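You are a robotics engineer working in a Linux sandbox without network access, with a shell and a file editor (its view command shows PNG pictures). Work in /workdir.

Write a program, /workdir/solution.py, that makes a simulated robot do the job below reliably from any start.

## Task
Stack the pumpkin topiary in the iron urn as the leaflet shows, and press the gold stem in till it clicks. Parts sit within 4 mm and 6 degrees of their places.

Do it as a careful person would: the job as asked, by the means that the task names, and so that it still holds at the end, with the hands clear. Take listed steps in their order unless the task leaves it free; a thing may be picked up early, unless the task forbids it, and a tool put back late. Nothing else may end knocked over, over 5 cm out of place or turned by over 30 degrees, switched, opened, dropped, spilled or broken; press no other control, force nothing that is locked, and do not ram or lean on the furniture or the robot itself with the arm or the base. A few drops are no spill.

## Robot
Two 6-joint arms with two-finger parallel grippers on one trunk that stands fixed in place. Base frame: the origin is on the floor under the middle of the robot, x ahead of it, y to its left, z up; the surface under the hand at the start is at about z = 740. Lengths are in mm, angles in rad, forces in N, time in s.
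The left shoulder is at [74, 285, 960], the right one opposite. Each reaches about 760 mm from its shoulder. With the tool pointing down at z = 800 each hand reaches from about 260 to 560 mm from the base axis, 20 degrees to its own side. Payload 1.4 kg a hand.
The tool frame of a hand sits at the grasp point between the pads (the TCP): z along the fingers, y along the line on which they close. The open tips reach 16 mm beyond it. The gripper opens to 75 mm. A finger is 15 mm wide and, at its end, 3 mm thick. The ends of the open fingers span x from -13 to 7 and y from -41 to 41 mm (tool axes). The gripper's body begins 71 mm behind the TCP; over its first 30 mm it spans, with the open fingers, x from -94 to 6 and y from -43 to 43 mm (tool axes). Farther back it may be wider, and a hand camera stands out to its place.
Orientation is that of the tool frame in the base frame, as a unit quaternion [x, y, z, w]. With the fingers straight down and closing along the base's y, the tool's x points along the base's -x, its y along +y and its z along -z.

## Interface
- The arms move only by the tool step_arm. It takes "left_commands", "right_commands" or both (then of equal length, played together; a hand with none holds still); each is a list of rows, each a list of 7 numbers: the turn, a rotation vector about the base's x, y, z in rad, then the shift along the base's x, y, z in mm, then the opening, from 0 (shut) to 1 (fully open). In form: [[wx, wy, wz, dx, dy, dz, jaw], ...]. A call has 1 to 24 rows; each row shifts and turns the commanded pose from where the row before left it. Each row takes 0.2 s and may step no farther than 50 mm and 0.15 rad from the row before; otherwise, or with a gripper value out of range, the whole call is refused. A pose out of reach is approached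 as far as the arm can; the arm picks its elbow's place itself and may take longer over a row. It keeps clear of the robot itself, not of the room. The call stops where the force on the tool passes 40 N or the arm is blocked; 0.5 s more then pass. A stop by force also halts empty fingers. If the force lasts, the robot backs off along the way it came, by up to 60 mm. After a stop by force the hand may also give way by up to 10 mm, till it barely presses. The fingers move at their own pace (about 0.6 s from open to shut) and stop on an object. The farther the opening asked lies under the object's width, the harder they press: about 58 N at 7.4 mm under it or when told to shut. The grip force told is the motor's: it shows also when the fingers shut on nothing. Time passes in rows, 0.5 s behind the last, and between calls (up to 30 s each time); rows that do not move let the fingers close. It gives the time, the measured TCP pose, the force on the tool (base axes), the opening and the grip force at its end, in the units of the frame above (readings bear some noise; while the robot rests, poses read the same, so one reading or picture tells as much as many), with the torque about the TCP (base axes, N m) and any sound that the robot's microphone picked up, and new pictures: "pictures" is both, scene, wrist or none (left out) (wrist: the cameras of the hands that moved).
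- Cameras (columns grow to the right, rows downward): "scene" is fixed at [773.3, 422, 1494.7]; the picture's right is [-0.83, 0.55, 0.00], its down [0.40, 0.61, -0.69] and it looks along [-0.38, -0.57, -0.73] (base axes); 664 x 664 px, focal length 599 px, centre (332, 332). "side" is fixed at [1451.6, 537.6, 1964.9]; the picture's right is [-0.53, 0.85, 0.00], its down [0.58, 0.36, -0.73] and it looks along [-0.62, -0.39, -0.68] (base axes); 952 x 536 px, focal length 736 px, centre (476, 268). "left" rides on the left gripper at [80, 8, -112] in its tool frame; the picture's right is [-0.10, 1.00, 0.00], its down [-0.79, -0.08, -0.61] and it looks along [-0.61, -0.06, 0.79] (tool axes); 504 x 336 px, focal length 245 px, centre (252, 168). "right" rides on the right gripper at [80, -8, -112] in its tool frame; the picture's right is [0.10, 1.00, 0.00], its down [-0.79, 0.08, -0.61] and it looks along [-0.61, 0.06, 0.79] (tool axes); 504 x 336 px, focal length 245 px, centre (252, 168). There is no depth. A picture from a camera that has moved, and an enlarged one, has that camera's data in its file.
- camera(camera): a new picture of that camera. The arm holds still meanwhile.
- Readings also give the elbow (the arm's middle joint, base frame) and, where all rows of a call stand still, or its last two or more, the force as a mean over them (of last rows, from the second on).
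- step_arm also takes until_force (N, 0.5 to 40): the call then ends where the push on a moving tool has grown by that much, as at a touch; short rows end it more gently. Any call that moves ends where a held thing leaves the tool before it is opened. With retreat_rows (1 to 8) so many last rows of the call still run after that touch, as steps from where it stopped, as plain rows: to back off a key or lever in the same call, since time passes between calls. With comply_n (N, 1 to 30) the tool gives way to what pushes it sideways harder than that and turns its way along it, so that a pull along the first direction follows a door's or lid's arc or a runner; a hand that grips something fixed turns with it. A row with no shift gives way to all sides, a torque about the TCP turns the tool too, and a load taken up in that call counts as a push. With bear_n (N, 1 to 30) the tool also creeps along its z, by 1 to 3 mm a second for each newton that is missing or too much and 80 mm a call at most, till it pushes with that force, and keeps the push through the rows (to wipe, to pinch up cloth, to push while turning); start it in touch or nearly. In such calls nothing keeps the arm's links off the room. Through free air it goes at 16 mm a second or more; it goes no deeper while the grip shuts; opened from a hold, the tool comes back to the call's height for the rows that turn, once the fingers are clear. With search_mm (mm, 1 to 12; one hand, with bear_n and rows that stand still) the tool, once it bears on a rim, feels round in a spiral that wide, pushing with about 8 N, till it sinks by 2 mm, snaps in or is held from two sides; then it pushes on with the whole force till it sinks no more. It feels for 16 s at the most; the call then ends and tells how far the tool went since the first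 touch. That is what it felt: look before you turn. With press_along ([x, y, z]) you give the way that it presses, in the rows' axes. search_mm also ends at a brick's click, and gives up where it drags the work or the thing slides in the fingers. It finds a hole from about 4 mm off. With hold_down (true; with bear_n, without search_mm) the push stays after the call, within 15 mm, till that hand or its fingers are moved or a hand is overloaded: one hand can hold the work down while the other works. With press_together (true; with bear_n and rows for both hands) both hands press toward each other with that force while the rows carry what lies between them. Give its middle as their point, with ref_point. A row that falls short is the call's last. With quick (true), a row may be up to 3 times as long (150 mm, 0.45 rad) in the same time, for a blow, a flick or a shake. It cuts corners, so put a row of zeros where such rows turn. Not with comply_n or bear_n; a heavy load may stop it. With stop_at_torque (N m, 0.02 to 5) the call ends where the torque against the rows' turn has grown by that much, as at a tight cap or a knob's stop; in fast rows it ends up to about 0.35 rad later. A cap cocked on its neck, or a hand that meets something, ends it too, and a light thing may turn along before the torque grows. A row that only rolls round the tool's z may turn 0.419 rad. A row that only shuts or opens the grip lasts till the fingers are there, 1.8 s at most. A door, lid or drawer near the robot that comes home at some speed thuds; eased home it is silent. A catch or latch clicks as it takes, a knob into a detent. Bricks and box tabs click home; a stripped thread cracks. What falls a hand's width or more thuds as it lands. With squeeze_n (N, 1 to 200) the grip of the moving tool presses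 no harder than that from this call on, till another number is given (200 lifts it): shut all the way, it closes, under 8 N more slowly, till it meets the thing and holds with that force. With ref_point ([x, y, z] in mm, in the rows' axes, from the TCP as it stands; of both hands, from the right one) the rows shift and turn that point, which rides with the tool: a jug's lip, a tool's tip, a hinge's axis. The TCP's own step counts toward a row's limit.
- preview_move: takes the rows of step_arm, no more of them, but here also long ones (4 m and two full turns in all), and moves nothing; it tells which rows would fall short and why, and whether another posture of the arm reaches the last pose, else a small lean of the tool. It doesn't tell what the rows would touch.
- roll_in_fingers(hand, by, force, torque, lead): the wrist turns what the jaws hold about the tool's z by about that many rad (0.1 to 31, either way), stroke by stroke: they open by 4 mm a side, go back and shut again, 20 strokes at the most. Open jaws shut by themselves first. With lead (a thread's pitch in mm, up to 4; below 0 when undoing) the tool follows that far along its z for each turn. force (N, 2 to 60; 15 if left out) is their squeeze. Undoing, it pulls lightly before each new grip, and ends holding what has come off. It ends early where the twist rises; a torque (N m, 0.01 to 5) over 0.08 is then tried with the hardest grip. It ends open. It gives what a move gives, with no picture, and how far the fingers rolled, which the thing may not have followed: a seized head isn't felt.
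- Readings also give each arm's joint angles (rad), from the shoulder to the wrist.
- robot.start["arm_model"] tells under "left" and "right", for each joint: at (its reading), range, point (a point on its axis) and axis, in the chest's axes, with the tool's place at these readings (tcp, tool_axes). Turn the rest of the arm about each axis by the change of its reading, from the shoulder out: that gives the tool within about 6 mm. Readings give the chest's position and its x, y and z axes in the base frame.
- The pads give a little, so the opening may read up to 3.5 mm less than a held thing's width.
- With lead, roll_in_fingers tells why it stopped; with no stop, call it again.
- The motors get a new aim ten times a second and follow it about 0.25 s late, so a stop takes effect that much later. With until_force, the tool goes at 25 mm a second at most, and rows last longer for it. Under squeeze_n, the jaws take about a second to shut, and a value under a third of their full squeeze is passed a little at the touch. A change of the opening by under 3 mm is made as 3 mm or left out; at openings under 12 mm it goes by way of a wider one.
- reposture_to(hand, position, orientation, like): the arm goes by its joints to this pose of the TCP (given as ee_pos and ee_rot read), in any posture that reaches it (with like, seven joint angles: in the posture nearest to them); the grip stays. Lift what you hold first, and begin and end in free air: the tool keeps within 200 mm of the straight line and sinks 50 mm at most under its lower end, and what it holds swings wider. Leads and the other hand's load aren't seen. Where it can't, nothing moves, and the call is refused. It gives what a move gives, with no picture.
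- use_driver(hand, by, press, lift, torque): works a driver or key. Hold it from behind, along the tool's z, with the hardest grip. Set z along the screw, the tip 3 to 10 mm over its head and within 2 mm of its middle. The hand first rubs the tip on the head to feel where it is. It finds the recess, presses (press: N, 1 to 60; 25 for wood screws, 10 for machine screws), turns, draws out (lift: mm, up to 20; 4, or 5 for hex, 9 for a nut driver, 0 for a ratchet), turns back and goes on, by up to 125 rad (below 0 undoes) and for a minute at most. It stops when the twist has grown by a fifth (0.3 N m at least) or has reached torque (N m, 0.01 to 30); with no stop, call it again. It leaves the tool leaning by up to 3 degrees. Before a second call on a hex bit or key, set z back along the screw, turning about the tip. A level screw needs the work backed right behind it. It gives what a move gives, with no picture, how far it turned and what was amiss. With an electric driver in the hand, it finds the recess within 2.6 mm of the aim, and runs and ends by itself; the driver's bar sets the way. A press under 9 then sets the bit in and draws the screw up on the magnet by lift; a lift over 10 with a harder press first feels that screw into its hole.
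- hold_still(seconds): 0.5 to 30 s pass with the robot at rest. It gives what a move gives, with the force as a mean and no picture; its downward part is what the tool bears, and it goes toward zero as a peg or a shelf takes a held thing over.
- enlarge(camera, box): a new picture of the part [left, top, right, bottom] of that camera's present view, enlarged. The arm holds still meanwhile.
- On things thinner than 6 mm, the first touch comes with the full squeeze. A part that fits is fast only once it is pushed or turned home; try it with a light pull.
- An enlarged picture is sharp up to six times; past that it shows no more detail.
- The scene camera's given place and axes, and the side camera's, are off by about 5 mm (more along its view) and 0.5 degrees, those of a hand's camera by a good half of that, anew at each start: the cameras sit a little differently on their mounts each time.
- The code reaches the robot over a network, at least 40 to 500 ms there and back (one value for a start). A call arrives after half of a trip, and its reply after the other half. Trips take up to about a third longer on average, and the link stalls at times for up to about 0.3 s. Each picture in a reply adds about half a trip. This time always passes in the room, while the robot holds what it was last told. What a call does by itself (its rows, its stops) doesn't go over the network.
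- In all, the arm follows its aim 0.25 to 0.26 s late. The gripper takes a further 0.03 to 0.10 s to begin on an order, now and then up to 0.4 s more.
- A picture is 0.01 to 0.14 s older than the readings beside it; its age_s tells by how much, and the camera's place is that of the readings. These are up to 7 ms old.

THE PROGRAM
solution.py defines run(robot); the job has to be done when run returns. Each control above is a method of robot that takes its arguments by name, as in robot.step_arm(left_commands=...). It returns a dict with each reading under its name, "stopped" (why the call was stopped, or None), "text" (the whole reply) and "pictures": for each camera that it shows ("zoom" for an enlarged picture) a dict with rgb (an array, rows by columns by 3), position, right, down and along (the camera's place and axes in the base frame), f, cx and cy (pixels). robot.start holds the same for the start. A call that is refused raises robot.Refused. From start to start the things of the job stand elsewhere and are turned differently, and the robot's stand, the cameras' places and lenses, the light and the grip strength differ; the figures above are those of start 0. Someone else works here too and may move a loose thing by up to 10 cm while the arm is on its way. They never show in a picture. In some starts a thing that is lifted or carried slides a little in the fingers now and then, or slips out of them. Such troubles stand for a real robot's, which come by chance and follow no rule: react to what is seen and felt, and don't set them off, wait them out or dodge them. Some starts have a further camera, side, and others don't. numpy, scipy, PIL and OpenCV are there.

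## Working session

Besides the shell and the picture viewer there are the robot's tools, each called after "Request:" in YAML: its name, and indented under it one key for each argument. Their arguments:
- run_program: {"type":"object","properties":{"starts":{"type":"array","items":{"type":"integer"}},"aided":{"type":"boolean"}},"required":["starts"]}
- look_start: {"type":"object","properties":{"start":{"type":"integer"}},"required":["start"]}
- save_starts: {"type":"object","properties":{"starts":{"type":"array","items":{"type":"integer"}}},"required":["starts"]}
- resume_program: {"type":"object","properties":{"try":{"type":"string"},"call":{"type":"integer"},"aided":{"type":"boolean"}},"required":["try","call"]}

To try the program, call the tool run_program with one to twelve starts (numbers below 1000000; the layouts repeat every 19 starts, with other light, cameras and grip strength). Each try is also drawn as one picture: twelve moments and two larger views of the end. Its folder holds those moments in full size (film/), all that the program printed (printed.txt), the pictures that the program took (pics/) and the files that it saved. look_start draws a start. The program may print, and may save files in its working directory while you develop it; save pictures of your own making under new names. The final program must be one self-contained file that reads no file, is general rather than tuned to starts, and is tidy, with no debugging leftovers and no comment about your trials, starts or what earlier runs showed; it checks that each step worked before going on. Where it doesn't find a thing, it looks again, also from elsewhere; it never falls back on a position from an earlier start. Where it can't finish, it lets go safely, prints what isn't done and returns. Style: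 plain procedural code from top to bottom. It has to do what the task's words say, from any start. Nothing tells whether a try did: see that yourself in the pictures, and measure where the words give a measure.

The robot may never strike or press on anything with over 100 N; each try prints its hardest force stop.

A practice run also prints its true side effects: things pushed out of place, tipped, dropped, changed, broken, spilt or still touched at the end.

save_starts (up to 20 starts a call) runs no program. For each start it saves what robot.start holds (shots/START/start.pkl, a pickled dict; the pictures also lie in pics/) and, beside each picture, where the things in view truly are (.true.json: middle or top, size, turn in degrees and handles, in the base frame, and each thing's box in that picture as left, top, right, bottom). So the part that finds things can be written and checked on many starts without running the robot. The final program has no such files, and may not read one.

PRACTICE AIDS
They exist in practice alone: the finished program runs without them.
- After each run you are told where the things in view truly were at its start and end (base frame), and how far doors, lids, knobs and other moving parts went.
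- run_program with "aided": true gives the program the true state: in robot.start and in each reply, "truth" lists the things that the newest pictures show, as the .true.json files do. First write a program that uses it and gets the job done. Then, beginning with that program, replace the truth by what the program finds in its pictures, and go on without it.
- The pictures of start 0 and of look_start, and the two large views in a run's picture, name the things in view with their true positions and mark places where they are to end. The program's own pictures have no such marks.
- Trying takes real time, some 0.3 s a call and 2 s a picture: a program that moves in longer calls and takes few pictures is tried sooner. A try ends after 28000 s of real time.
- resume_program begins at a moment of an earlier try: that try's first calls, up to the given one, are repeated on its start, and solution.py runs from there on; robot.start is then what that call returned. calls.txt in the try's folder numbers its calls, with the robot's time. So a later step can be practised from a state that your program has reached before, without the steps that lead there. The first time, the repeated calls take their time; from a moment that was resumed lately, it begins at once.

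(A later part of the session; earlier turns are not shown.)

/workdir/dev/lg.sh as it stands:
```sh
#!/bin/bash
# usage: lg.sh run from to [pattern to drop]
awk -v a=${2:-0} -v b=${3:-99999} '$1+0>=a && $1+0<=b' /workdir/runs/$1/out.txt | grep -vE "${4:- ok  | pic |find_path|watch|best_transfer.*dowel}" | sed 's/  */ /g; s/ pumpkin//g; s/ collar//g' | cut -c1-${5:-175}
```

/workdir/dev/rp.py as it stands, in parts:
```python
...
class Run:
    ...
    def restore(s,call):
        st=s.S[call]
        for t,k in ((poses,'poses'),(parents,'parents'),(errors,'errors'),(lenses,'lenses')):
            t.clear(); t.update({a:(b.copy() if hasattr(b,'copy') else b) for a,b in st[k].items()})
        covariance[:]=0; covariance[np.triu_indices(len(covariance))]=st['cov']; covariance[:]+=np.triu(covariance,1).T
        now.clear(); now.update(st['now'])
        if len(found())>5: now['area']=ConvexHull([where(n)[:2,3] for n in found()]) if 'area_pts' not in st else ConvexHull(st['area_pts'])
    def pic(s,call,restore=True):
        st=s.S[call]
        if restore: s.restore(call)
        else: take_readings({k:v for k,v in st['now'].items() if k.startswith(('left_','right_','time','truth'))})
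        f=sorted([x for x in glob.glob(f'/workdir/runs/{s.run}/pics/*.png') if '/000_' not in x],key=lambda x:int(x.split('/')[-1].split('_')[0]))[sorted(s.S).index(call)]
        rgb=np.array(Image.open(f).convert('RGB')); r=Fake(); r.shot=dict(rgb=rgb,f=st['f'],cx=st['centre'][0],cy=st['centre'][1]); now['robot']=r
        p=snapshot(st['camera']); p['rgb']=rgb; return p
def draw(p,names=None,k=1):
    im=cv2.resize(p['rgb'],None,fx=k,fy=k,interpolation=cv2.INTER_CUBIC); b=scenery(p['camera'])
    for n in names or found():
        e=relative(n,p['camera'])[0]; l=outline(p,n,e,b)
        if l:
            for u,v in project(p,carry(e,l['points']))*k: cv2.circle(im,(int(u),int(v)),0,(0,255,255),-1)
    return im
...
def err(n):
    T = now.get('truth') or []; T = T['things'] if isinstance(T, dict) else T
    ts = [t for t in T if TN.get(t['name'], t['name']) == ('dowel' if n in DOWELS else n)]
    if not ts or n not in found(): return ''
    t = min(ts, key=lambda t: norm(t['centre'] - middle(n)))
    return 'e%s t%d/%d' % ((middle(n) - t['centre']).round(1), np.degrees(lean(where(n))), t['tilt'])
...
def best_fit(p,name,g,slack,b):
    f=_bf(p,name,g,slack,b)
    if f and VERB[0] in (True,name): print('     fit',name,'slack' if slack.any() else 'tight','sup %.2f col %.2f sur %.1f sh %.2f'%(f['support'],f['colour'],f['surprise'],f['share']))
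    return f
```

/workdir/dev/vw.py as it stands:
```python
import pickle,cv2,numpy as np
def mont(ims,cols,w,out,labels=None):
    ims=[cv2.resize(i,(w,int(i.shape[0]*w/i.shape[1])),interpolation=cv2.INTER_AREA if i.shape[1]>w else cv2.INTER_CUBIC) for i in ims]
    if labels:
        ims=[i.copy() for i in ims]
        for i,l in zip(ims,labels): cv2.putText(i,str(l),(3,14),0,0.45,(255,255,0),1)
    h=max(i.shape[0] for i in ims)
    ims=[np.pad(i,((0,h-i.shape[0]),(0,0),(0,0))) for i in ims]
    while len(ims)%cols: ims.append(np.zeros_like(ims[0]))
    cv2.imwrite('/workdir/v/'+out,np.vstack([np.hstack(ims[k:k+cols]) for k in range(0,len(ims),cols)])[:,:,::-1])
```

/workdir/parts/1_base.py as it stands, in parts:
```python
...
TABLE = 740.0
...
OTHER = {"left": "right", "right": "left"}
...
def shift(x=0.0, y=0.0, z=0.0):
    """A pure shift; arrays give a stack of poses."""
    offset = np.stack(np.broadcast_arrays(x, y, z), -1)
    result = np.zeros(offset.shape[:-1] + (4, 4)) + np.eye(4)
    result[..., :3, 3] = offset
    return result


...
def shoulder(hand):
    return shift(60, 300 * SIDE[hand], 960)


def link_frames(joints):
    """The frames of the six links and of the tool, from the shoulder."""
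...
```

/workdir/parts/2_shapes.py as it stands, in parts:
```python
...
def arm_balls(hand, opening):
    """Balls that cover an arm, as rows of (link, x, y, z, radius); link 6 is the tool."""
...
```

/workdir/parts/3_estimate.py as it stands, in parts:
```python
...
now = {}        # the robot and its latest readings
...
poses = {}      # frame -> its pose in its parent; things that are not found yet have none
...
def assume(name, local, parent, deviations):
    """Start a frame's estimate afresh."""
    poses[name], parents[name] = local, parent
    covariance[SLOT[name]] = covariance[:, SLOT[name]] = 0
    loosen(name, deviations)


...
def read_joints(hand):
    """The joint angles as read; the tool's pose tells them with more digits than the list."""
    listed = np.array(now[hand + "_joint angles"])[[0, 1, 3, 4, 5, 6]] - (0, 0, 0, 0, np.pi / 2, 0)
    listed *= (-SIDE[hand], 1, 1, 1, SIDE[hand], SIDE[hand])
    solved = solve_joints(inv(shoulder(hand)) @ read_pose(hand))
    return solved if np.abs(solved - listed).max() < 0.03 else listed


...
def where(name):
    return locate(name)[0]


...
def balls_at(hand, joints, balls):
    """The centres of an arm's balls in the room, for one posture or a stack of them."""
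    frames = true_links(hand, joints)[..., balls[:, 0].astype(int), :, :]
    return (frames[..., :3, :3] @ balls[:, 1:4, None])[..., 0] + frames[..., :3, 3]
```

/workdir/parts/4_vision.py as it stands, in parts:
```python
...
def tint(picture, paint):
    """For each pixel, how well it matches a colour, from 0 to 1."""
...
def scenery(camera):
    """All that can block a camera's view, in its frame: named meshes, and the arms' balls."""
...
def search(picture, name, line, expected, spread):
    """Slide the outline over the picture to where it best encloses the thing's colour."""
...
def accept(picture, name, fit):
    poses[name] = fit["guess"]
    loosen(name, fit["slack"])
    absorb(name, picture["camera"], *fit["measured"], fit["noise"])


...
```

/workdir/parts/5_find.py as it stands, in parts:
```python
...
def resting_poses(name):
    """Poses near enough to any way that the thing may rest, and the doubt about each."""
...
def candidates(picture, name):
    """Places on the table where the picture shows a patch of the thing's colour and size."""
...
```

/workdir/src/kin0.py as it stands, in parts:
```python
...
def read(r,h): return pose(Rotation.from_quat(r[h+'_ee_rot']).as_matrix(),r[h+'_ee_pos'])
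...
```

```bash
cd /workdir && grep -n '!!' runs/012_start*/out.txt | cut -c1-260 | head -50; dev/lg.sh 012_start7 555 600 " ok  | pic |NO " 200 | head -40;  dev/lg.sh 012_start8 375 400 " ok  | pic |NO " 200 | head -40
```

```text
runs/012_start12/out.txt:811: 670.5      !! 438 None ['left hand out of reach, approached as far as the arm can: row 1 (row 1: joint 6 at its end (1 is at the shoulder); short by 3.0 mm and 0.017 rad)']
runs/012_start2/out.txt:1720:1165.2        !! 1040 None ['heard: snap']
runs/012_start2/out.txt:1767:1176.3        !! 1056 None ['heard: thud']
runs/012_start5/out.txt:1044: 795.0        !! 561 None ['heard: snap']
runs/012_start5/out.txt:1093: 817.4        !! 582 stopped in row 24 (right hand): the arm was blocked (forearm on the other arm); the commanded pose is now the measured one ['stops so far: 1', 'stopped in row 24 (right hand): the arm was blocked (forearm on th
runs/012_start7/out.txt:770: 565.2      !! 430 None ['left hand out of reach, approached as far as the arm can: row 24 (row 24: the arm would meet the other arm; short by 5.0 mm and 0.0 rad)']
runs/012_start7/out.txt:772: 571.9      !! 431 None ['left hand out of reach, approached as far as the arm can: row 1 (row 1: the arm would meet the other arm; short by 4.0 mm and 0.017 rad)']
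runs/012_start7/out.txt:774: 573.0      !! 432 None ['left hand out of reach, approached as far as the arm can: row 3 (row 3: the arm would meet the other arm; short by 4.0 mm and 0.0 rad)']
runs/012_start8/out.txt:661: 388.2      !! 332 None ['left hand out of reach, approached as far as the arm can: row 2 (row 2: the arm would meet the other arm; short by 3.0 mm and 0.0 rad)']
runs/012_start8/out.txt:1021: 654.7        !! 572 None ['heard: snap']
runs/012_start8/out.txt:1069: 672.3        !! 590 stopped in row 1 (right hand): the arm was blocked (hand on something outside); the commanded pose is now the measured one ['stops so far: 1', 'stopped in row 1 (right hand): the arm was blocked (hand on someth
runs/012_start8/out.txt:1073: 673.5        !! 591 None ['stops so far: 1']
runs/012_start8/out.txt:1077: 677.3        !! 593 None ['stops so far: 1']
runs/012_start8/out.txt:1081: 679.9        !! 594 None ['stops so far: 1']
runs/012_start8/out.txt:1085: 682.0        !! 596 None ['stops so far: 1']
runs/012_start8/out.txt:1089: 683.9        !! 597 None ['stops so far: 1']
runs/012_start8/out.txt:1093: 686.3        !! 599 None ['stops so far: 1']
runs/012_start8/out.txt:1097: 688.2        !! 600 None ['stops so far: 1']
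runs/012_start8/out.txt:1101: 690.2        !! 602 None ['heard: thud, thud, thud', 'stops so far: 1']
runs/012_start8/out.txt:1105: 692.3        !! 603 None ['stops so far: 1']
runs/012_start8/out.txt:1109: 696.3        !! 605 None ['stops so far: 1']
runs/012_start8/out.txt:1110: 697.6        !! 606 None ['stops so far: 1']
runs/012_start8/out.txt:1113: 698.3          !! 607 None ['stops so far: 1']
runs/012_start8/out.txt:1115: 699.3          !! 608 None ['stops so far: 1']
runs/012_start8/out.txt:1118: 700.2        !! 609 None ['stops so far: 1']
runs/012_start8/out.txt:1120: 701.8        !! 610 None ['stops so far: 1']
runs/012_start8/out.txt:1121: 703.8        !! 611 None ['stops so far: 1']
runs/012_start8/out.txt:1127: 704.5    !! 613 None ['stops so far: 1']
runs/012_start8/out.txt:1137: 707.7    !! 616 None ['stops so far: 1']
runs/012_start8/out.txt:1142: 711.3      !! 617 None ['stops so far: 1']
runs/012_start8/out.txt:1144: 713.4      !! 618 None ['stops so far: 1']
runs/012_start8/out.txt:1145: 718.8      !! 619 None ['stops so far: 1']
runs/012_start8/out.txt:1152: 721.1      !! 622 None ['stops so far: 1']
runs/012_start8/out.txt:1154: 723.0      !! 623 None ['stops so far: 1']
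runs/012_start8/out.txt:1155: 724.2      !! 624 None ['stops so far: 1']
runs/012_start8/out.txt:1159: 724.9      !! 626 None ['stops so far: 1']
runs/012_start8/out.txt:1160: 726.5      !! 627 None ['stops so far: 1']
runs/012_start8/out.txt:1164: 727.2    !! 628 None ['stops so far: 1']
runs/012_start8/out.txt:1165: 732.9    !! 629 None ['stops so far: 1']
runs/012_start8/out.txt:1171: 736.5      !! 630 None ['stops so far: 1']
runs/012_start8/out.txt:1172: 742.0      !! 631 None ['stops so far: 1']
runs/012_start8/out.txt:1181: 744.9      !! 634 None ['stops so far: 1']
runs/012_start8/out.txt:1188: 746.6    !! 636 None ['stops so far: 1']
runs/012_start8/out.txt:1189: 752.4    !! 637 None ['stops so far: 1']
runs/012_start8/out.txt:1195: 755.0      !! 638 None ['stops so far: 1']
runs/012_start8/out.txt:1196: 760.5      !! 639 None ['stops so far: 1']
runs/012_start8/out.txt:1201: 763.0      !! 641 None ['stops so far: 1']
runs/012_start8/out.txt:1205: 764.5      !! 643 None ['stops so far: 1']
runs/012_start8/out.txt:1206: 766.0      !! 644 None ['stops so far: 1']
runs/012_start8/out.txt:1207: 766.9      !! 645 None ['stops so far: 1']
 557.2 - set_jaw right 27.80 = None tcp [ 384.6 -106.8 783.9] F [-0.4, -0.4, -0.1] open 28.0 
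 560.2 - reach right P[ 369.4 -104.2 826.3]/140/171 3 = True miss [-1.1 -0.7 -1. -0. 0.3 0. ] 
 560.2 < pick = False 
 565.2 - travel right [ 0.24 -0.53 2.46 0.14 0.66 0.54] = True tcp [ 336.7 -136.6 1023.3] F [0.1, 1.0, 0.2] open 28.0 
 565.2 - watch right [470.47 97.02 963.44] 190 = True 
 565.2 - best_transfer first dowel (arr(18, 4, 4), arr(18,)) 18.50 = (0.29, left, P[-5. -3.6 37.8]/130/-144, None) 
 565.2 > pick left first dowel P[-5. -3.6 37.8]/130/-144
 565.2 - set_jaw left 27.80 = None tcp [ 315.1 267.8 1035.6] F [-0.2, -0.6, 0.9] open 28.0 
 565.2 - find_path left [-0.97 0.64 1.84 -0.18 0.25 0.26] True = ([ 0.24 -0.88 2.57 0.47 -0.87 -1.29], [-0.65 0.11 2.11 0.11 -0.15 -0.16], [-0.97 0.64 1.84 -0.18 0.25 0.26]) 
 565.2 !! 430 None ['left hand out of reach, approached as far as the arm can: row 24 (row 24: the arm would meet the other arm; short by 5.0 mm and 0.0 rad)']
 571.9 - find_path left [-0.97 0.64 1.84 -0.18 0.25 0.26] False = ([-0.95 0.6 1.86 -0.16 0.23 0.24], [-0.97 0.6 1.86 -0.1 0.3 0.2 ], [-0.97 0.64 1.84 -0.18 0.25 0.26]) 
 571.9 !! 431 None ['left hand out of reach, approached as far as the arm can: row 1 (row 1: the arm would meet the other arm; short by 4.0 mm and 0.017 rad)']
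 573.0 - find_path left [-0.97 0.64 1.84 -0.18 0.25 0.26] False = ([-0.95 0.6 1.86 -0.16 0.23 0.24], [-0.95 0.57 1.87 -0.15 0.22 0.21], [-0.97 0.64 1.84 -0.18 0.25 0.26]) 
 573.0 !! 432 None ['left hand out of reach, approached as far as the arm can: row 3 (row 3: the arm would meet the other arm; short by 4.0 mm and 0.0 rad)']
 574.4 - travel left [-0.97 0.64 1.84 -0.18 0.25 0.26] = False tcp [386.3 -96.6 835.8] F [0.1, 0.3, 0.4] open 28.0 
 574.4 < pick = False 
 574.4 - find_path left [ 0.28 -0.52 2.41 0.47 -1.01 -0.97] True = ([-0.96 0.59 1.86 -0.16 0.25 0.22], [-0.83 0.31 2.24 0.05 -0.36 -0.23], [ 0.28 -0.52 2.41 0.47 -1.01 -0.97]) 
 581.7 - travel left [ 0.28 -0.52 2.41 0.47 -1.01 -0.97] = True tcp [ 344.4 261.9 1018.7] F [0.1, -1.1, -0.6] open 28.0 
 581.7 - watch left [470.47 97.02 963.44] 190 = True 
 581.7 - best_transfer first dowel (arr(18, 4, 4), arr(18,)) 18.50 = (0.35, left, P[-2.2 3.1 39.6]/150/126, None) 
 581.7 > pick left first dowel P[-2.2 3.1 39.6]/150/126
 581.7 - set_jaw left 27.80 = None tcp [ 344.4 261.9 1018.7] F [0.1, -1.1, -0.6] open 28.0 
 581.7 - find_path left [-0.81 1.14 0.68 1.23 -0.52 -1.34] True = ([ 0.27 -0.51 2.41 0.45 -1. -0.95], [-0.38 -0.06 1.22 0.97 -0.68 -1.23], [-0.81 1.14 0.68 1.23 -0.52 -1.34]) 
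 592.0 - travel left [-0.81 1.14 0.68 1.23 -0.52 -1.34] = True tcp [ 391.9 -103.8 830. ] F [-1.7, 1.1, 0.3] open 28.0 
 592.0 - reach left P[ 392.6 -103.8 825.6]/150/54 4 = True miss [ 0.3 -0.1 -4.7 0.6 -0. -0.3] 
 593.9 - reach left P[ 392.6 -103.8 803.6]/150/54 2 = True miss [-0.1 0.2 2.5 -0.4 -0.3 0.1] 
 375.6 - travel left [ 0.05 -0.86 2.15 1.11 -0.76 -1.24] = True tcp [ 227.6 223.8 1072.1] F [-0.2, -0.6, 0.3] open 74.4 
 375.6 - watch left [341.07 29.78 963.4 ] 190 = True 
 375.6 - misfit white 178 = 0.28 P[ -0.8 0.4 177.4]/0/-1 e[-9.8 -1.3 -0.6] t0/0 
 375.6 < add_part = True [2.6s]
 375.6 - best_transfer first dowel (arr(18, 4, 4), arr(18,)) 18.50 = (0.00, left, P[ 3. 1. 39.9]/155/18, None) 
 375.6 > add_part first dowel 205.50
 375.6 - best_transfer first dowel (arr(18, 4, 4), arr(18,)) 18.50 = (0.00, left, P[ 3. 1. 39.9]/155/18, None) 
 375.6 > pick left first dowel P[ 3. 1. 39.9]/155/18
 379.8 - set_jaw left 27.80 = None tcp [ 227.7 223.7 1072.9] F [0.3, 0.0, -0.2] open 27.5 
 379.8 - find_path left [-1.09 1.09 0.77 0.77 0.01 -0.04] True = ([ 0.05 -0.85 2.14 1.12 -0.76 -1.23], [-0.7 -0.22 1.8 0.95 -0.04 -0.65], [-1.09 1.09 0.77 0.77 0.01 -0.04]) 
 387.1 - travel left [-1.09 1.09 0.77 0.77 0.01 -0.04] = True tcp [ 332.2 -197.7 828. ] F [-1.3, 2.3, 0.8] open 27.5 
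 388.2 - reach left P[ 330.9 -198.4 825.9]/155/119 4 = True miss [ 0.4 -0.3 0.5 -0.2 -0. 0.3] 
 388.2 !! 332 None ['left hand out of reach, approached as far as the arm can: row 2 (row 2: the arm would meet the other arm; short by 3.0 mm and 0.0 rad)']
 389.2 - reach left P[ 330.9 -198.4 803.9]/155/119 2 = False miss [ 0. 1.8 -14.3 0.1 -0. -0.1] 
 389.2 < pick = False 
 389.2 - find_path left [ 0.25 -0.63 2.24 1.11 -1.04 -1.42] True = ([-1.09 1.09 0.8 0.75 0.01 -0.04], [-0.94 0.41 1.29 0.88 -0.41 -0.32], [ 0.25 -0.63 2.24 1.11 -1.04 -1.42]) 
 397.3 - travel left [ 0.25 -0.63 2.24 1.11 -1.04 -1.42] = True tcp [ 256.5 224.2 1030.7] F [0.5, 0.0, 0.0] open 27.5 
 397.3 - watch left [341.22 30.05 963.39] 190 = True 
 397.3 - best_transfer first dowel (arr(18, 4, 4), arr(18,)) 18.50 = (0.02, right, P[-0.5 3.1 39.9]/155/99, None) 
 397.3 > pick right first dowel P[-0.5 3.1 39.9]/155/99
 397.3 - set_jaw right 27.80 = None tcp [ 218.5 -164.9 1030.6] F [-0.1, 0.3, 1.1] open 27.7 
```

```bash
cd /workdir && cat > dev/a1.py <<'E'
exec(open('/workdir/dev/rp.py').read())
def show(run,t,hand,q):
    R=Run(run); c=[c for c in sorted(R.S) if R.S[c]['now']['time']<=t][-1]; R.restore(c)
    o=OTHER[hand]; print(run,c,now['time'],read_joints(o))
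    for label,f in (('true',lambda h,j,b:balls_at(h,j,b)),('read',lambda h,j,b:np.einsum('nij,nj->ni',(shoulder(h)@link_frames(j))[b[:,0].astype(int)][:,:3],np.c_[b[:,1:4],np.ones(len(b))]))):
        a,b=arm_balls(hand,28),arm_balls(o,now[o+'_opening'])
        A,B=f(hand,np.array(q),a),f(o,read_joints(o),b)
        D=norm(A[:,None]-B,axis=2)-a[:,4,None]-b[:,4]
        for k in np.argsort(D.ravel())[:3]:
            i,j=np.unravel_index(k,D.shape); print('  ',label,D[i,j].round(1),a[i],b[j])
show('012_start7',592,'left',[-0.95,0.6,1.86,-0.16,0.23,0.24])
show('012_start8',388.3,'left',[-1.09,1.09,0.8,0.75,0.01,-0.04])
E
python dev/a1.py
```

```text
012_start7 437 592.0 [ 0.24 -0.53  2.46  0.14  0.66  0.53]
   true 12.0 [  3.  45.   0. -74.  45.] [ 6.  -3.5 15.4 13.5  1.8]
   true 13.9 [  3.  45.   0. -74.  45.] [ 6.   5.  15.4 13.5  1.8]
   true 19.6 [  3.  45.   0. -74.  45.] [ 6.  -5.  16.7  2.   3. ]
   read 8.4 [  3.  45.   0. -74.  45.] [ 6.  -3.5 15.4 13.5  1.8]
   read 11.6 [  3.  45.   0. -74.  45.] [ 6.   5.  15.4 13.5  1.8]
   read 14.2 [  3.  45.   0. -74.  45.] [  6.  -15.   16.7   0.    3. ]
012_start8 330 387.1 [ 0.75 -1.12  2.48  0.66  0.12  0.57]
   true 14.4 [ 3.  0.  0.  0. 50.] [  6.    -3.5  -15.25  13.5    1.8 ]
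   true 16.1 [ 3.  0.  0.  0. 50.] [  6.     5.   -15.25  13.5    1.8 ]
   true 18.3 [ 3.  0.  0.  0. 50.] [  6.    -5.   -16.55   2.     3.  ]
   read 6.4 [ 3.  0.  0.  0. 50.] [  6.    -3.5  -15.25  13.5    1.8 ]
   read 7.5 [ 3.  0.  0.  0. 50.] [  6.     5.   -15.25  13.5    1.8 ]
   read 11.1 [ 3.  0.  0.  0. 50.] [  6.    -5.   -16.55   2.     3.  ]
```

```bash
cd /workdir && cat > dev/a2.py <<'E'
import re,glob,collections,numpy as np,sys
D=collections.defaultdict(list)
for f in glob.glob('/workdir/runs/%s*/out.txt'%sys.argv[1]):
    cam=None
    for l in open(f):
        m=re.search(r' pic \d+ (\w+) (None|\[)',l)
        if m: cam=('hand' if m[1] in('left','right') else m[1])+('W' if m[2]=='None' else 'Z')
        m=re.search(r' (ok|NO)  ([a-z ]+?) (\+ | )sup (\S+) col (\S+) sur (\S+) sh (\S+)',l)
        if m and float(l.split()[0])<560: D[m[2].split()[-1] if 'dowel' in m[2] or 'tool' in m[2] else m[2],cam].append((m[1]=='ok',*map(float,m.groups()[3:])))
for k in sorted(D):
    a=np.array(D[k]); ok=a[a[:,0]>0]
    if len(ok): print('%-16s %-7s n%3d ok%3d%%'%(*k,len(a),100*a[:,0].mean()),'sup',np.percentile(ok[:,1],[5,25,50]).round(2),'col',np.percentile(ok[:,2],[5,25,50]).round(2))
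E
python dev/a2.py 012; dev/lg.sh 012_start7 0 60 " ok  |find_path|travel" 150 | head -90
```

```text
brown collar     handW   n 12 ok 91% sup [0.5  0.62 0.69] col [0.22 0.35 0.56]
brown collar     handZ   n122 ok 98% sup [0.57 0.66 0.71] col [0.25 0.57 0.67]
brown collar     sceneW  n  1 ok100% sup [0.79 0.79 0.79] col [0.72 0.72 0.72]
brown collar     sceneZ  n 13 ok100% sup [0.66 0.69 0.71] col [0.5  0.54 0.6 ]
brown collar     sideZ   n  1 ok100% sup [0.75 0.75 0.75] col [0.8 0.8 0.8]
dowel            handZ   n369 ok 95% sup [0.74 0.85 0.91] col [0.47 0.62 0.74]
dowel            sceneZ  n 20 ok 95% sup [0.66 0.72 0.77] col [0.53 0.6  0.66]
dowel            sideZ   n  4 ok100% sup [0.72 0.77 0.8 ] col [0.57 0.77 0.92]
gold stem        handW   n  4 ok100% sup [0.65 0.72 0.76] col [0.73 0.74 0.75]
gold stem        handZ   n 66 ok100% sup [0.72 0.79 0.84] col [0.5  0.69 0.76]
gold stem        sceneZ  n  4 ok100% sup [0.79 0.81 0.84] col [0.56 0.59 0.68]
gold stem        sideZ   n  2 ok100% sup [0.62 0.64 0.67] col [0.58 0.6  0.62]
green pumpkin    handW   n  4 ok100% sup [0.82 0.84 0.84] col [0.73 0.74 0.81]
green pumpkin    handZ   n 91 ok 97% sup [0.62 0.72 0.78] col [0.22 0.54 0.61]
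green pumpkin    sceneW  n  1 ok100% sup [0.9 0.9 0.9] col [0.74 0.74 0.74]
green pumpkin    sceneZ  n  6 ok100% sup [0.74 0.76 0.84] col [0.56 0.68 0.8 ]
green pumpkin    sideZ   n  4 ok100% sup [0.8  0.81 0.82] col [0.61 0.62 0.7 ]
holder           handW   n 12 ok 83% sup [0.55 0.88 0.9 ] col [0.56 0.61 0.66]
holder           handZ   n 93 ok 97% sup [0.92 0.95 0.97] col [0.56 0.8  0.93]
holder           sceneW  n  1 ok100% sup [0.96 0.96 0.96] col [0.95 0.95 0.95]
holder           sceneZ  n 14 ok100% sup [0.9  0.92 0.95] col [0.62 0.68 0.86]
holder           sideZ   n  4 ok 75% sup [0.88 0.89 0.9 ] col [0.85 0.88 0.92]
orange pumpkin   handW   n  7 ok100% sup [0.75 0.76 0.84] col [0.36 0.46 0.61]
orange pumpkin   handZ   n176 ok100% sup [0.62 0.69 0.73] col [0.54 0.73 0.81]
orange pumpkin   sceneW  n  1 ok100% sup [0.88 0.88 0.88] col [0.9 0.9 0.9]
orange pumpkin   sceneZ  n 27 ok100% sup [0.62 0.7  0.73] col [0.59 0.76 0.83]
orange pumpkin   sideZ   n  8 ok100% sup [0.58 0.62 0.67] col [0.32 0.58 0.72]
red collar       handW   n 10 ok 70% sup [0.54 0.57 0.62] col [0.29 0.38 0.49]
red collar       handZ   n140 ok 99% sup [0.52 0.58 0.62] col [0.38 0.56 0.61]
red collar       sceneW  n  1 ok100% sup [0.91 0.91 0.91] col [0.57 0.57 0.57]
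red collar       sceneZ  n 34 ok100% sup [0.62 0.67 0.76] col [0.35 0.53 0.59]
red collar       sideZ   n 10 ok100% sup [0.62 0.64 0.68] col [0.38 0.57 0.6 ]
stem rest        handW   n  6 ok100% sup [0.88 0.91 0.93] col [0.68 0.73 0.78]
stem rest        handZ   n 85 ok100% sup [0.81 0.88 0.93] col [0.76 0.85 0.88]
stem rest        sceneZ  n  6 ok100% sup [0.74 0.86 0.92] col [0.61 0.77 0.8 ]
stem rest        sideZ   n  2 ok100% sup [0.89 0.9  0.9 ] col [0.99 0.99 1.  ]
tool             handW   n 12 ok100% sup [0.91 0.92 0.93] col [0.9 1.  1. ]
tool             sideW   n 12 ok100% sup [0.87 0.93 0.94] col [0.97 0.99 1.  ]
urn              handW   n 11 ok100% sup [0.7  0.73 0.77] col [0.16 0.23 0.36]
urn              handZ   n117 ok 93% sup [0.53 0.6  0.67] col [0.07 0.38 0.49]
urn              sceneZ  n 19 ok100% sup [0.59 0.68 0.73] col [0.25 0.55 0.67]
urn              sideZ   n  7 ok100% sup [0.6  0.62 0.67] col [0.12 0.29 0.38]
white pumpkin    handW   n  9 ok100% sup [0.7  0.79 0.84] col [0.65 0.68 0.7 ]
white pumpkin    handZ   n168 ok 96% sup [0.5 0.6 0.7] col [0.32 0.58 0.71]
white pumpkin    sceneW  n  1 ok100% sup [0.83 0.83 0.83] col [0.73 0.73 0.73]
white pumpkin    sceneZ  n 25 ok 96% sup [0.65 0.72 0.75] col [0.55 0.63 0.78]
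white pumpkin    sideZ   n  8 ok 87% sup [0.63 0.64 0.68] col [0.55 0.6  0.62]
yellow collar    handW   n  7 ok100% sup [0.56 0.56 0.72] col [0.32 0.34 0.71]
yellow collar    handZ   n150 ok 98% sup [0.54 0.59 0.66] col [0.43 0.68 0.75]
yellow collar    sceneW  n  1 ok100% sup [0.88 0.88 0.88] col [0.86 0.86 0.86]
yellow collar    sceneZ  n 26 ok100% sup [0.61 0.65 0.7 ] col [0.64 0.69 0.74]
yellow collar    sideZ   n  7 ok100% sup [0.45 0.57 0.73] col [0.37 0.55 0.72]
 0.0 > survey
 0.0 pic 1 scene None
 0.0 pic 2 right None
 0.0 pic 3 left None
 0.0 pic 4 side None
 0.0 pic 5 scene [90, 425, 201, 535]
 0.0 - seek scene red = True 
 0.0 pic 6 scene [201, 485, 311, 596]
 0.0 - seek scene yellow = True 
 0.0 pic 7 scene [292, 195, 403, 305]
 0.0 - seek scene orange = True 
 0.0 pic 8 scene [263, 301, 374, 413]
 0.0 pic 9 scene [412, 305, 524, 417]
 0.0 - seek scene urn = False 
 0.0 pic 10 scene [358, 311, 469, 422]
 0.0 - seek scene white = True 
 0.0 pic 11 scene [412, 287, 523, 398]
 0.0 - seek scene green = True 
 0.0 pic 12 scene [254, 413, 364, 524]
 0.0 - seek scene brown = True 
 0.0 pic 13 scene [348, 255, 471, 377]
 0.0 pic 14 scene [335, 487, 512, 664]
 0.0 pic 15 scene [383, 203, 495, 315]
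 0.0 - seek scene dowel holder = False 
 0.0 pic 16 scene [349, 273, 460, 384]
 0.0 pic 17 scene [383, 210, 494, 321]
 0.0 - seek scene stem rest = True 
 0.0 pic 18 scene [361, 237, 471, 348]
 0.0 pic 19 scene [252, 255, 363, 366]
 0.0 - seek scene gold stem = False 
 14.2 - watch left [450. 0. 740.] 190 = True 
 18.2 - watch right [450. 0. 740.] 190 = True 
 20.8 - watch left [410. 170. 740.] 60 = True 
 20.8 pic 23 left None
 20.8 pic 24 left [193, 75, 335, 170]
 20.8 - seek left urn = True 
 20.8 pic 25 left [159, 127, 244, 183]
 20.8 pic 26 left [0, 0, 258, 172]
 20.8 - seek left dowel holder = True 
 20.8 pic 27 left [168, 137, 252, 193]
 20.8 pic 28 left [158, 117, 242, 173]
 20.8 pic 29 left [159, 134, 243, 190]
 20.8 - seek left gold stem = False 
 27.2 - watch left [468.88 97.51 837.78] 190 = True 
 29.8 - watch right [ 410. -170. 740.] 60 = True 
 29.8 pic 32 right None
 29.8 NO dowel holder + sup 0.18 col 0.22 sur 1.0 sh 0.57 e[-275.8 397.1 -0.2] t0/0
 29.8 pic 33 right [165, 110, 249, 166]
 29.8 - seek right gold stem = True 
 34.1 - watch right [470.16 98.12 837.82] 190 = True 
 34.1 > search_around (red, yellow, orange, urn, white, green, brown, dowel holder, stem rest, gold stem) 1
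 34.1 < search_around = () 
 34.1 > search_around (red, yellow, orange, urn, white, green, brown, dowel holder, gold stem) 4
 34.1 < search_around = () 
 34.1 < survey = () [8.2s]
 34.1 - best_transfer gold stem (arr(2, 4, 4), [0. 0.]) 11 = (inf, None, None, None) 
 34.1 - best_transfer gold stem (arr(2, 4, 4), [0. 0.]) 11 = (1.84, right, P[ 4.1 12.6 15.3]/100/72, None) 
 34.1 - choose_front = None 
 34.1 - best_transfer first dowel (arr(18, 4, 4), arr(18,)) 18.30 = (inf, None, None, None) 
 34.1 - best_transfer second dowel (arr(18, 4, 4), arr(18,)) 18.30 = (inf, None, None, None) 
 34.1 - best_transfer third dowel (arr(18, 4, 4), arr(18,)) 18.30 = (0.74, left, P[ 2. 0. 40.3]/170/180, None) 
 34.1 > add_part third dowel 79.50
 34.1 - best_transfer third dowel (arr(18, 4, 4), arr(18,)) 18.30 = (0.74, left, P[ 2. 0. 40.3]/170/180, None) 
 34.1 > pick left third dowel P[ 2. 0. 40.3]/170/180
 37.7 - set_jaw left 27.80 = None tcp [365.4 293.3 978.6] F [0.9, 0.3, -0.6] open 28.2 
 42.0 pic 37 left [3, 0, 477, 317]
 42.0 pic 38 left None
 42.0 > find_again dowel holder (left)
 42.0 pic 39 left None
 42.0 pic 40 left [0, 203, 199, 336]
 42.0 - seek left dowel holder = True 
 42.0 < find_again = True 
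 42.0 < pick = False 
 48.3 - watch left [472.78 100.23 837.82] 190 = True 
 48.3 - best_transfer third dowel (arr(18, 4, 4), arr(18,)) 18.30 = (0.02, right, P[-3.6 -1.2 39.6]/150/-162, None) 
 48.3 > pick right third dowel P[-3.6 -1.2 39.6]/150/-162
 50.8 - set_jaw right 27.80 = None tcp [ 351.5 -133.2 977.5] F [-0.5, -0.2, 0.3] open 27.8 
 53.3 pic 44 right [0, 0, 504, 336]
 53.3 NO urn + sup 0.31 col 1.00 sur 1.0 sh 0.61 e[ 3.7 13.3 -0.1] t0/0
 53.3 NO second dowel + sup 0.23 col 0.56 sur 11.0 sh 0.71 e[-50.1 -2.2 0.5] t0/0
 53.3 NO dowel holder + sup 0.36 col 0.70 sur 0.2 sh 0.40 e[-66.1 49.7 -0.2] t0/0
 55.0 - reach right P[ 389.7 -103.7 825.6]/150/-145 4 = True miss [-0.4 0.6 1. 0.2 -0. 0.1] 
 57.3 - reach right P[ 389.7 -103.7 803.6]/150/-145 2 = True miss [-0. -0.7 0.1 0. 0. 0.2] 
 57.3 pic 48 right [166, 60, 337, 173]
 57.3 NO second dowel + sup 0.36 col 0.94 sur 7.3 sh 0.44 e[-49.8 -2.7 0.5] t0/0
```

```bash
cd /workdir && cat > dev/a3.py <<'E'
exec(open('/workdir/dev/rp.py').read())
def reseek(run,whole,call,name):
    R=Run(run); w=R.pic(whole); R.restore(call); poses.pop(name,None)
    cs=candidates(w,name); print(run,call,name,cs.round()); p=R.pic(call); poses.pop(name,None)
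    rests,dev=resting_poses(name); best=None
    for x,y,_ in cs:
        g=[shift(x,y,TABLE)@r for r in rests]; assume(name,g[0],None,dev)
        f=best_fit(p,name,g,np.zeros(6),scenery(p['camera']))
        if f and (best is None or f['merit']>best['merit']): best=f
    if best: accept(p,name,best); print(where(name)[:3,3], err(name))
    return draw(p)
ims=[reseek('012_start7',1,8,'urn'),reseek('012_start7',23,26,'dowel holder'),reseek('012_start7',39,40,'dowel holder')]
R=Run('012_start7'); ims.append(R.pic(1)['rgb']); ims.append(R.pic(23)['rgb']); p=R.pic(8); ims.append(np.dstack([tint(p,'urn')*255]*3).astype(np.uint8))
mont(ims,3,500,'a.png',list('abcdef'))
E
python dev/a3.py
```

```text
012_start7 8 urn [[458. 115. 835.]
 [240.  25. 835.]]
     fit urn tight sup 0.53 col 0.60 sur 5.1 sh 1.00
[462.8  103.39 739.99] e[-6.2 16.4 -0.1] t0/0
012_start7 26 dowel holder [[ 385. -108.  758.]
 [ 188.  225.  758.]]
     fit dowel holder tight sup 0.92 col 0.88 sur 10.5 sh 1.00
     fit dowel holder tight sup 0.69 col 0.77 sur 18.0 sh 0.24
[ 398.92 -151.6   740.01] e[-7.1 15.4 -0.2] t0/0
012_start7 40 dowel holder [[382. -85. 758.]]
     fit dowel holder tight sup 0.81 col 0.82 sur 14.2 sh 0.29
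[ 340.31 -117.31  740.  ] e[-65.7  49.7  -0.2] t0/0
```

View /workdir/v/a.png

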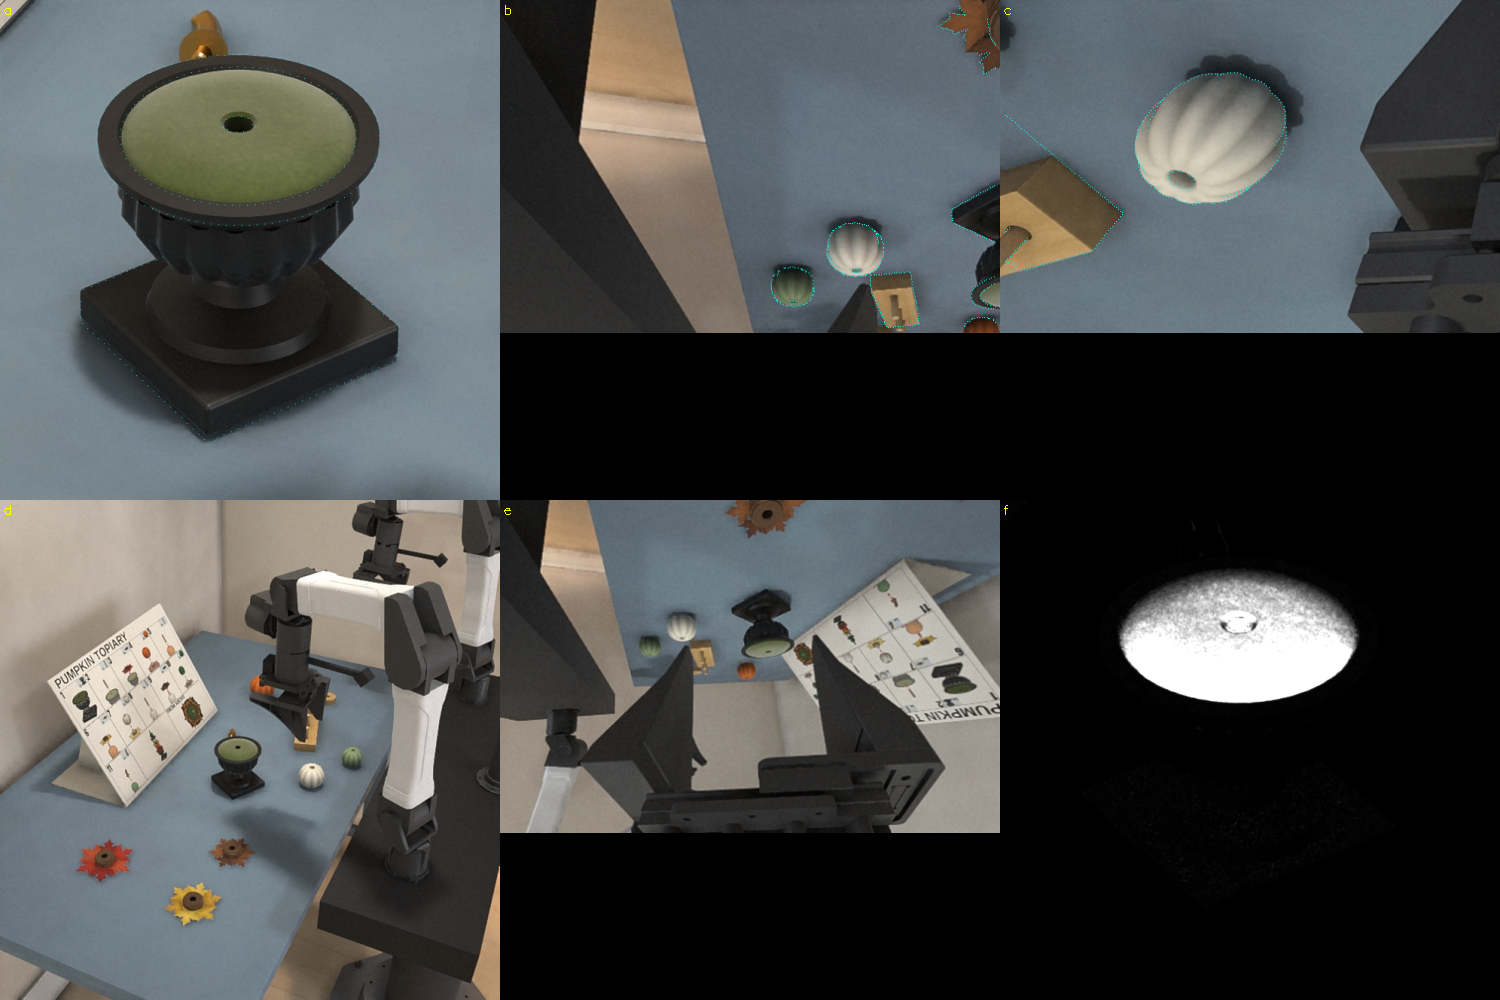

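```bash
cd /workdir && cat > dev/a4.py <<'E'
import re,glob,numpy as np,sys
for f in sorted(glob.glob('/workdir/runs/%s*/out.txt'%sys.argv[1])):
    F=[];M=[]
    for l in open(f):
        m=re.search(r'travel .* F (\[.*?\])',l)
        if m: F.append(eval(m[1]))
        m=re.search(r'- reach .* = (True|False) miss \[(.*?)\]',l)
        if m: M.append((m[1]=='True',np.linalg.norm(np.array(m[2].split(),float)[:3])))
    F=np.linalg.norm(F,axis=1); M=np.array(M); print(f[14:30],len(F),np.percentile(F,[50,90,99,100]).round(1),'reach fails',(M[:,0]==0).sum(),len(M))
E
python dev/a4.py 01; grep -h -B1 -A6 "> find_again red" runs/012_start[58]/out.txt | cut -c1-150 | head -30
```

```text
010_start2/out.t 47 [1.1 2.5 4.9 5. ] reach fails 0 141
010_start7/out.t 53 [1.5 2.3 6.4 6.8] reach fails 6 184
012_start1/out.t 56 [1.3 2.7 5.4 5.7] reach fails 2 124
012_start12/out. 55 [1.4 2.5 4.5 4.9] reach fails 2 148
012_start2/out.t 60 [1.4 2.4 4.4 6.1] reach fails 4 162
012_start5/out.t 48 [1.2 2.4 4.2 4.2] reach fails 1 101
012_start7/out.t 48 [1.1 2.1 4.3 5. ] reach fails 1 91
012_start8/out.t 52 [ 1.3  3.5 19.7 21.5] reach fails 7 118
  98.8           ok  yellow collar  sup 0.74 col 0.72 sur 0.1 sh 0.63 e[ 4.8 -1.1  0.1] t0/0
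  98.8      > find_again red collar (left)
  98.8        pic 67 left None
  98.8             ok  brown collar  sup 0.73 col 0.68 sur 0.4 sh 0.88 e[ 4.7 -1.8 -0.1] t0/0
  98.8             ok  yellow collar  sup 0.72 col 0.71 sur 0.1 sh 0.62 e[ 4.8 -1.1  0.1] t0/0
  98.8        pic 68 left [212, 66, 384, 180]
  98.8        - seek left red collar = True  
  98.8      < find_again = True  
```

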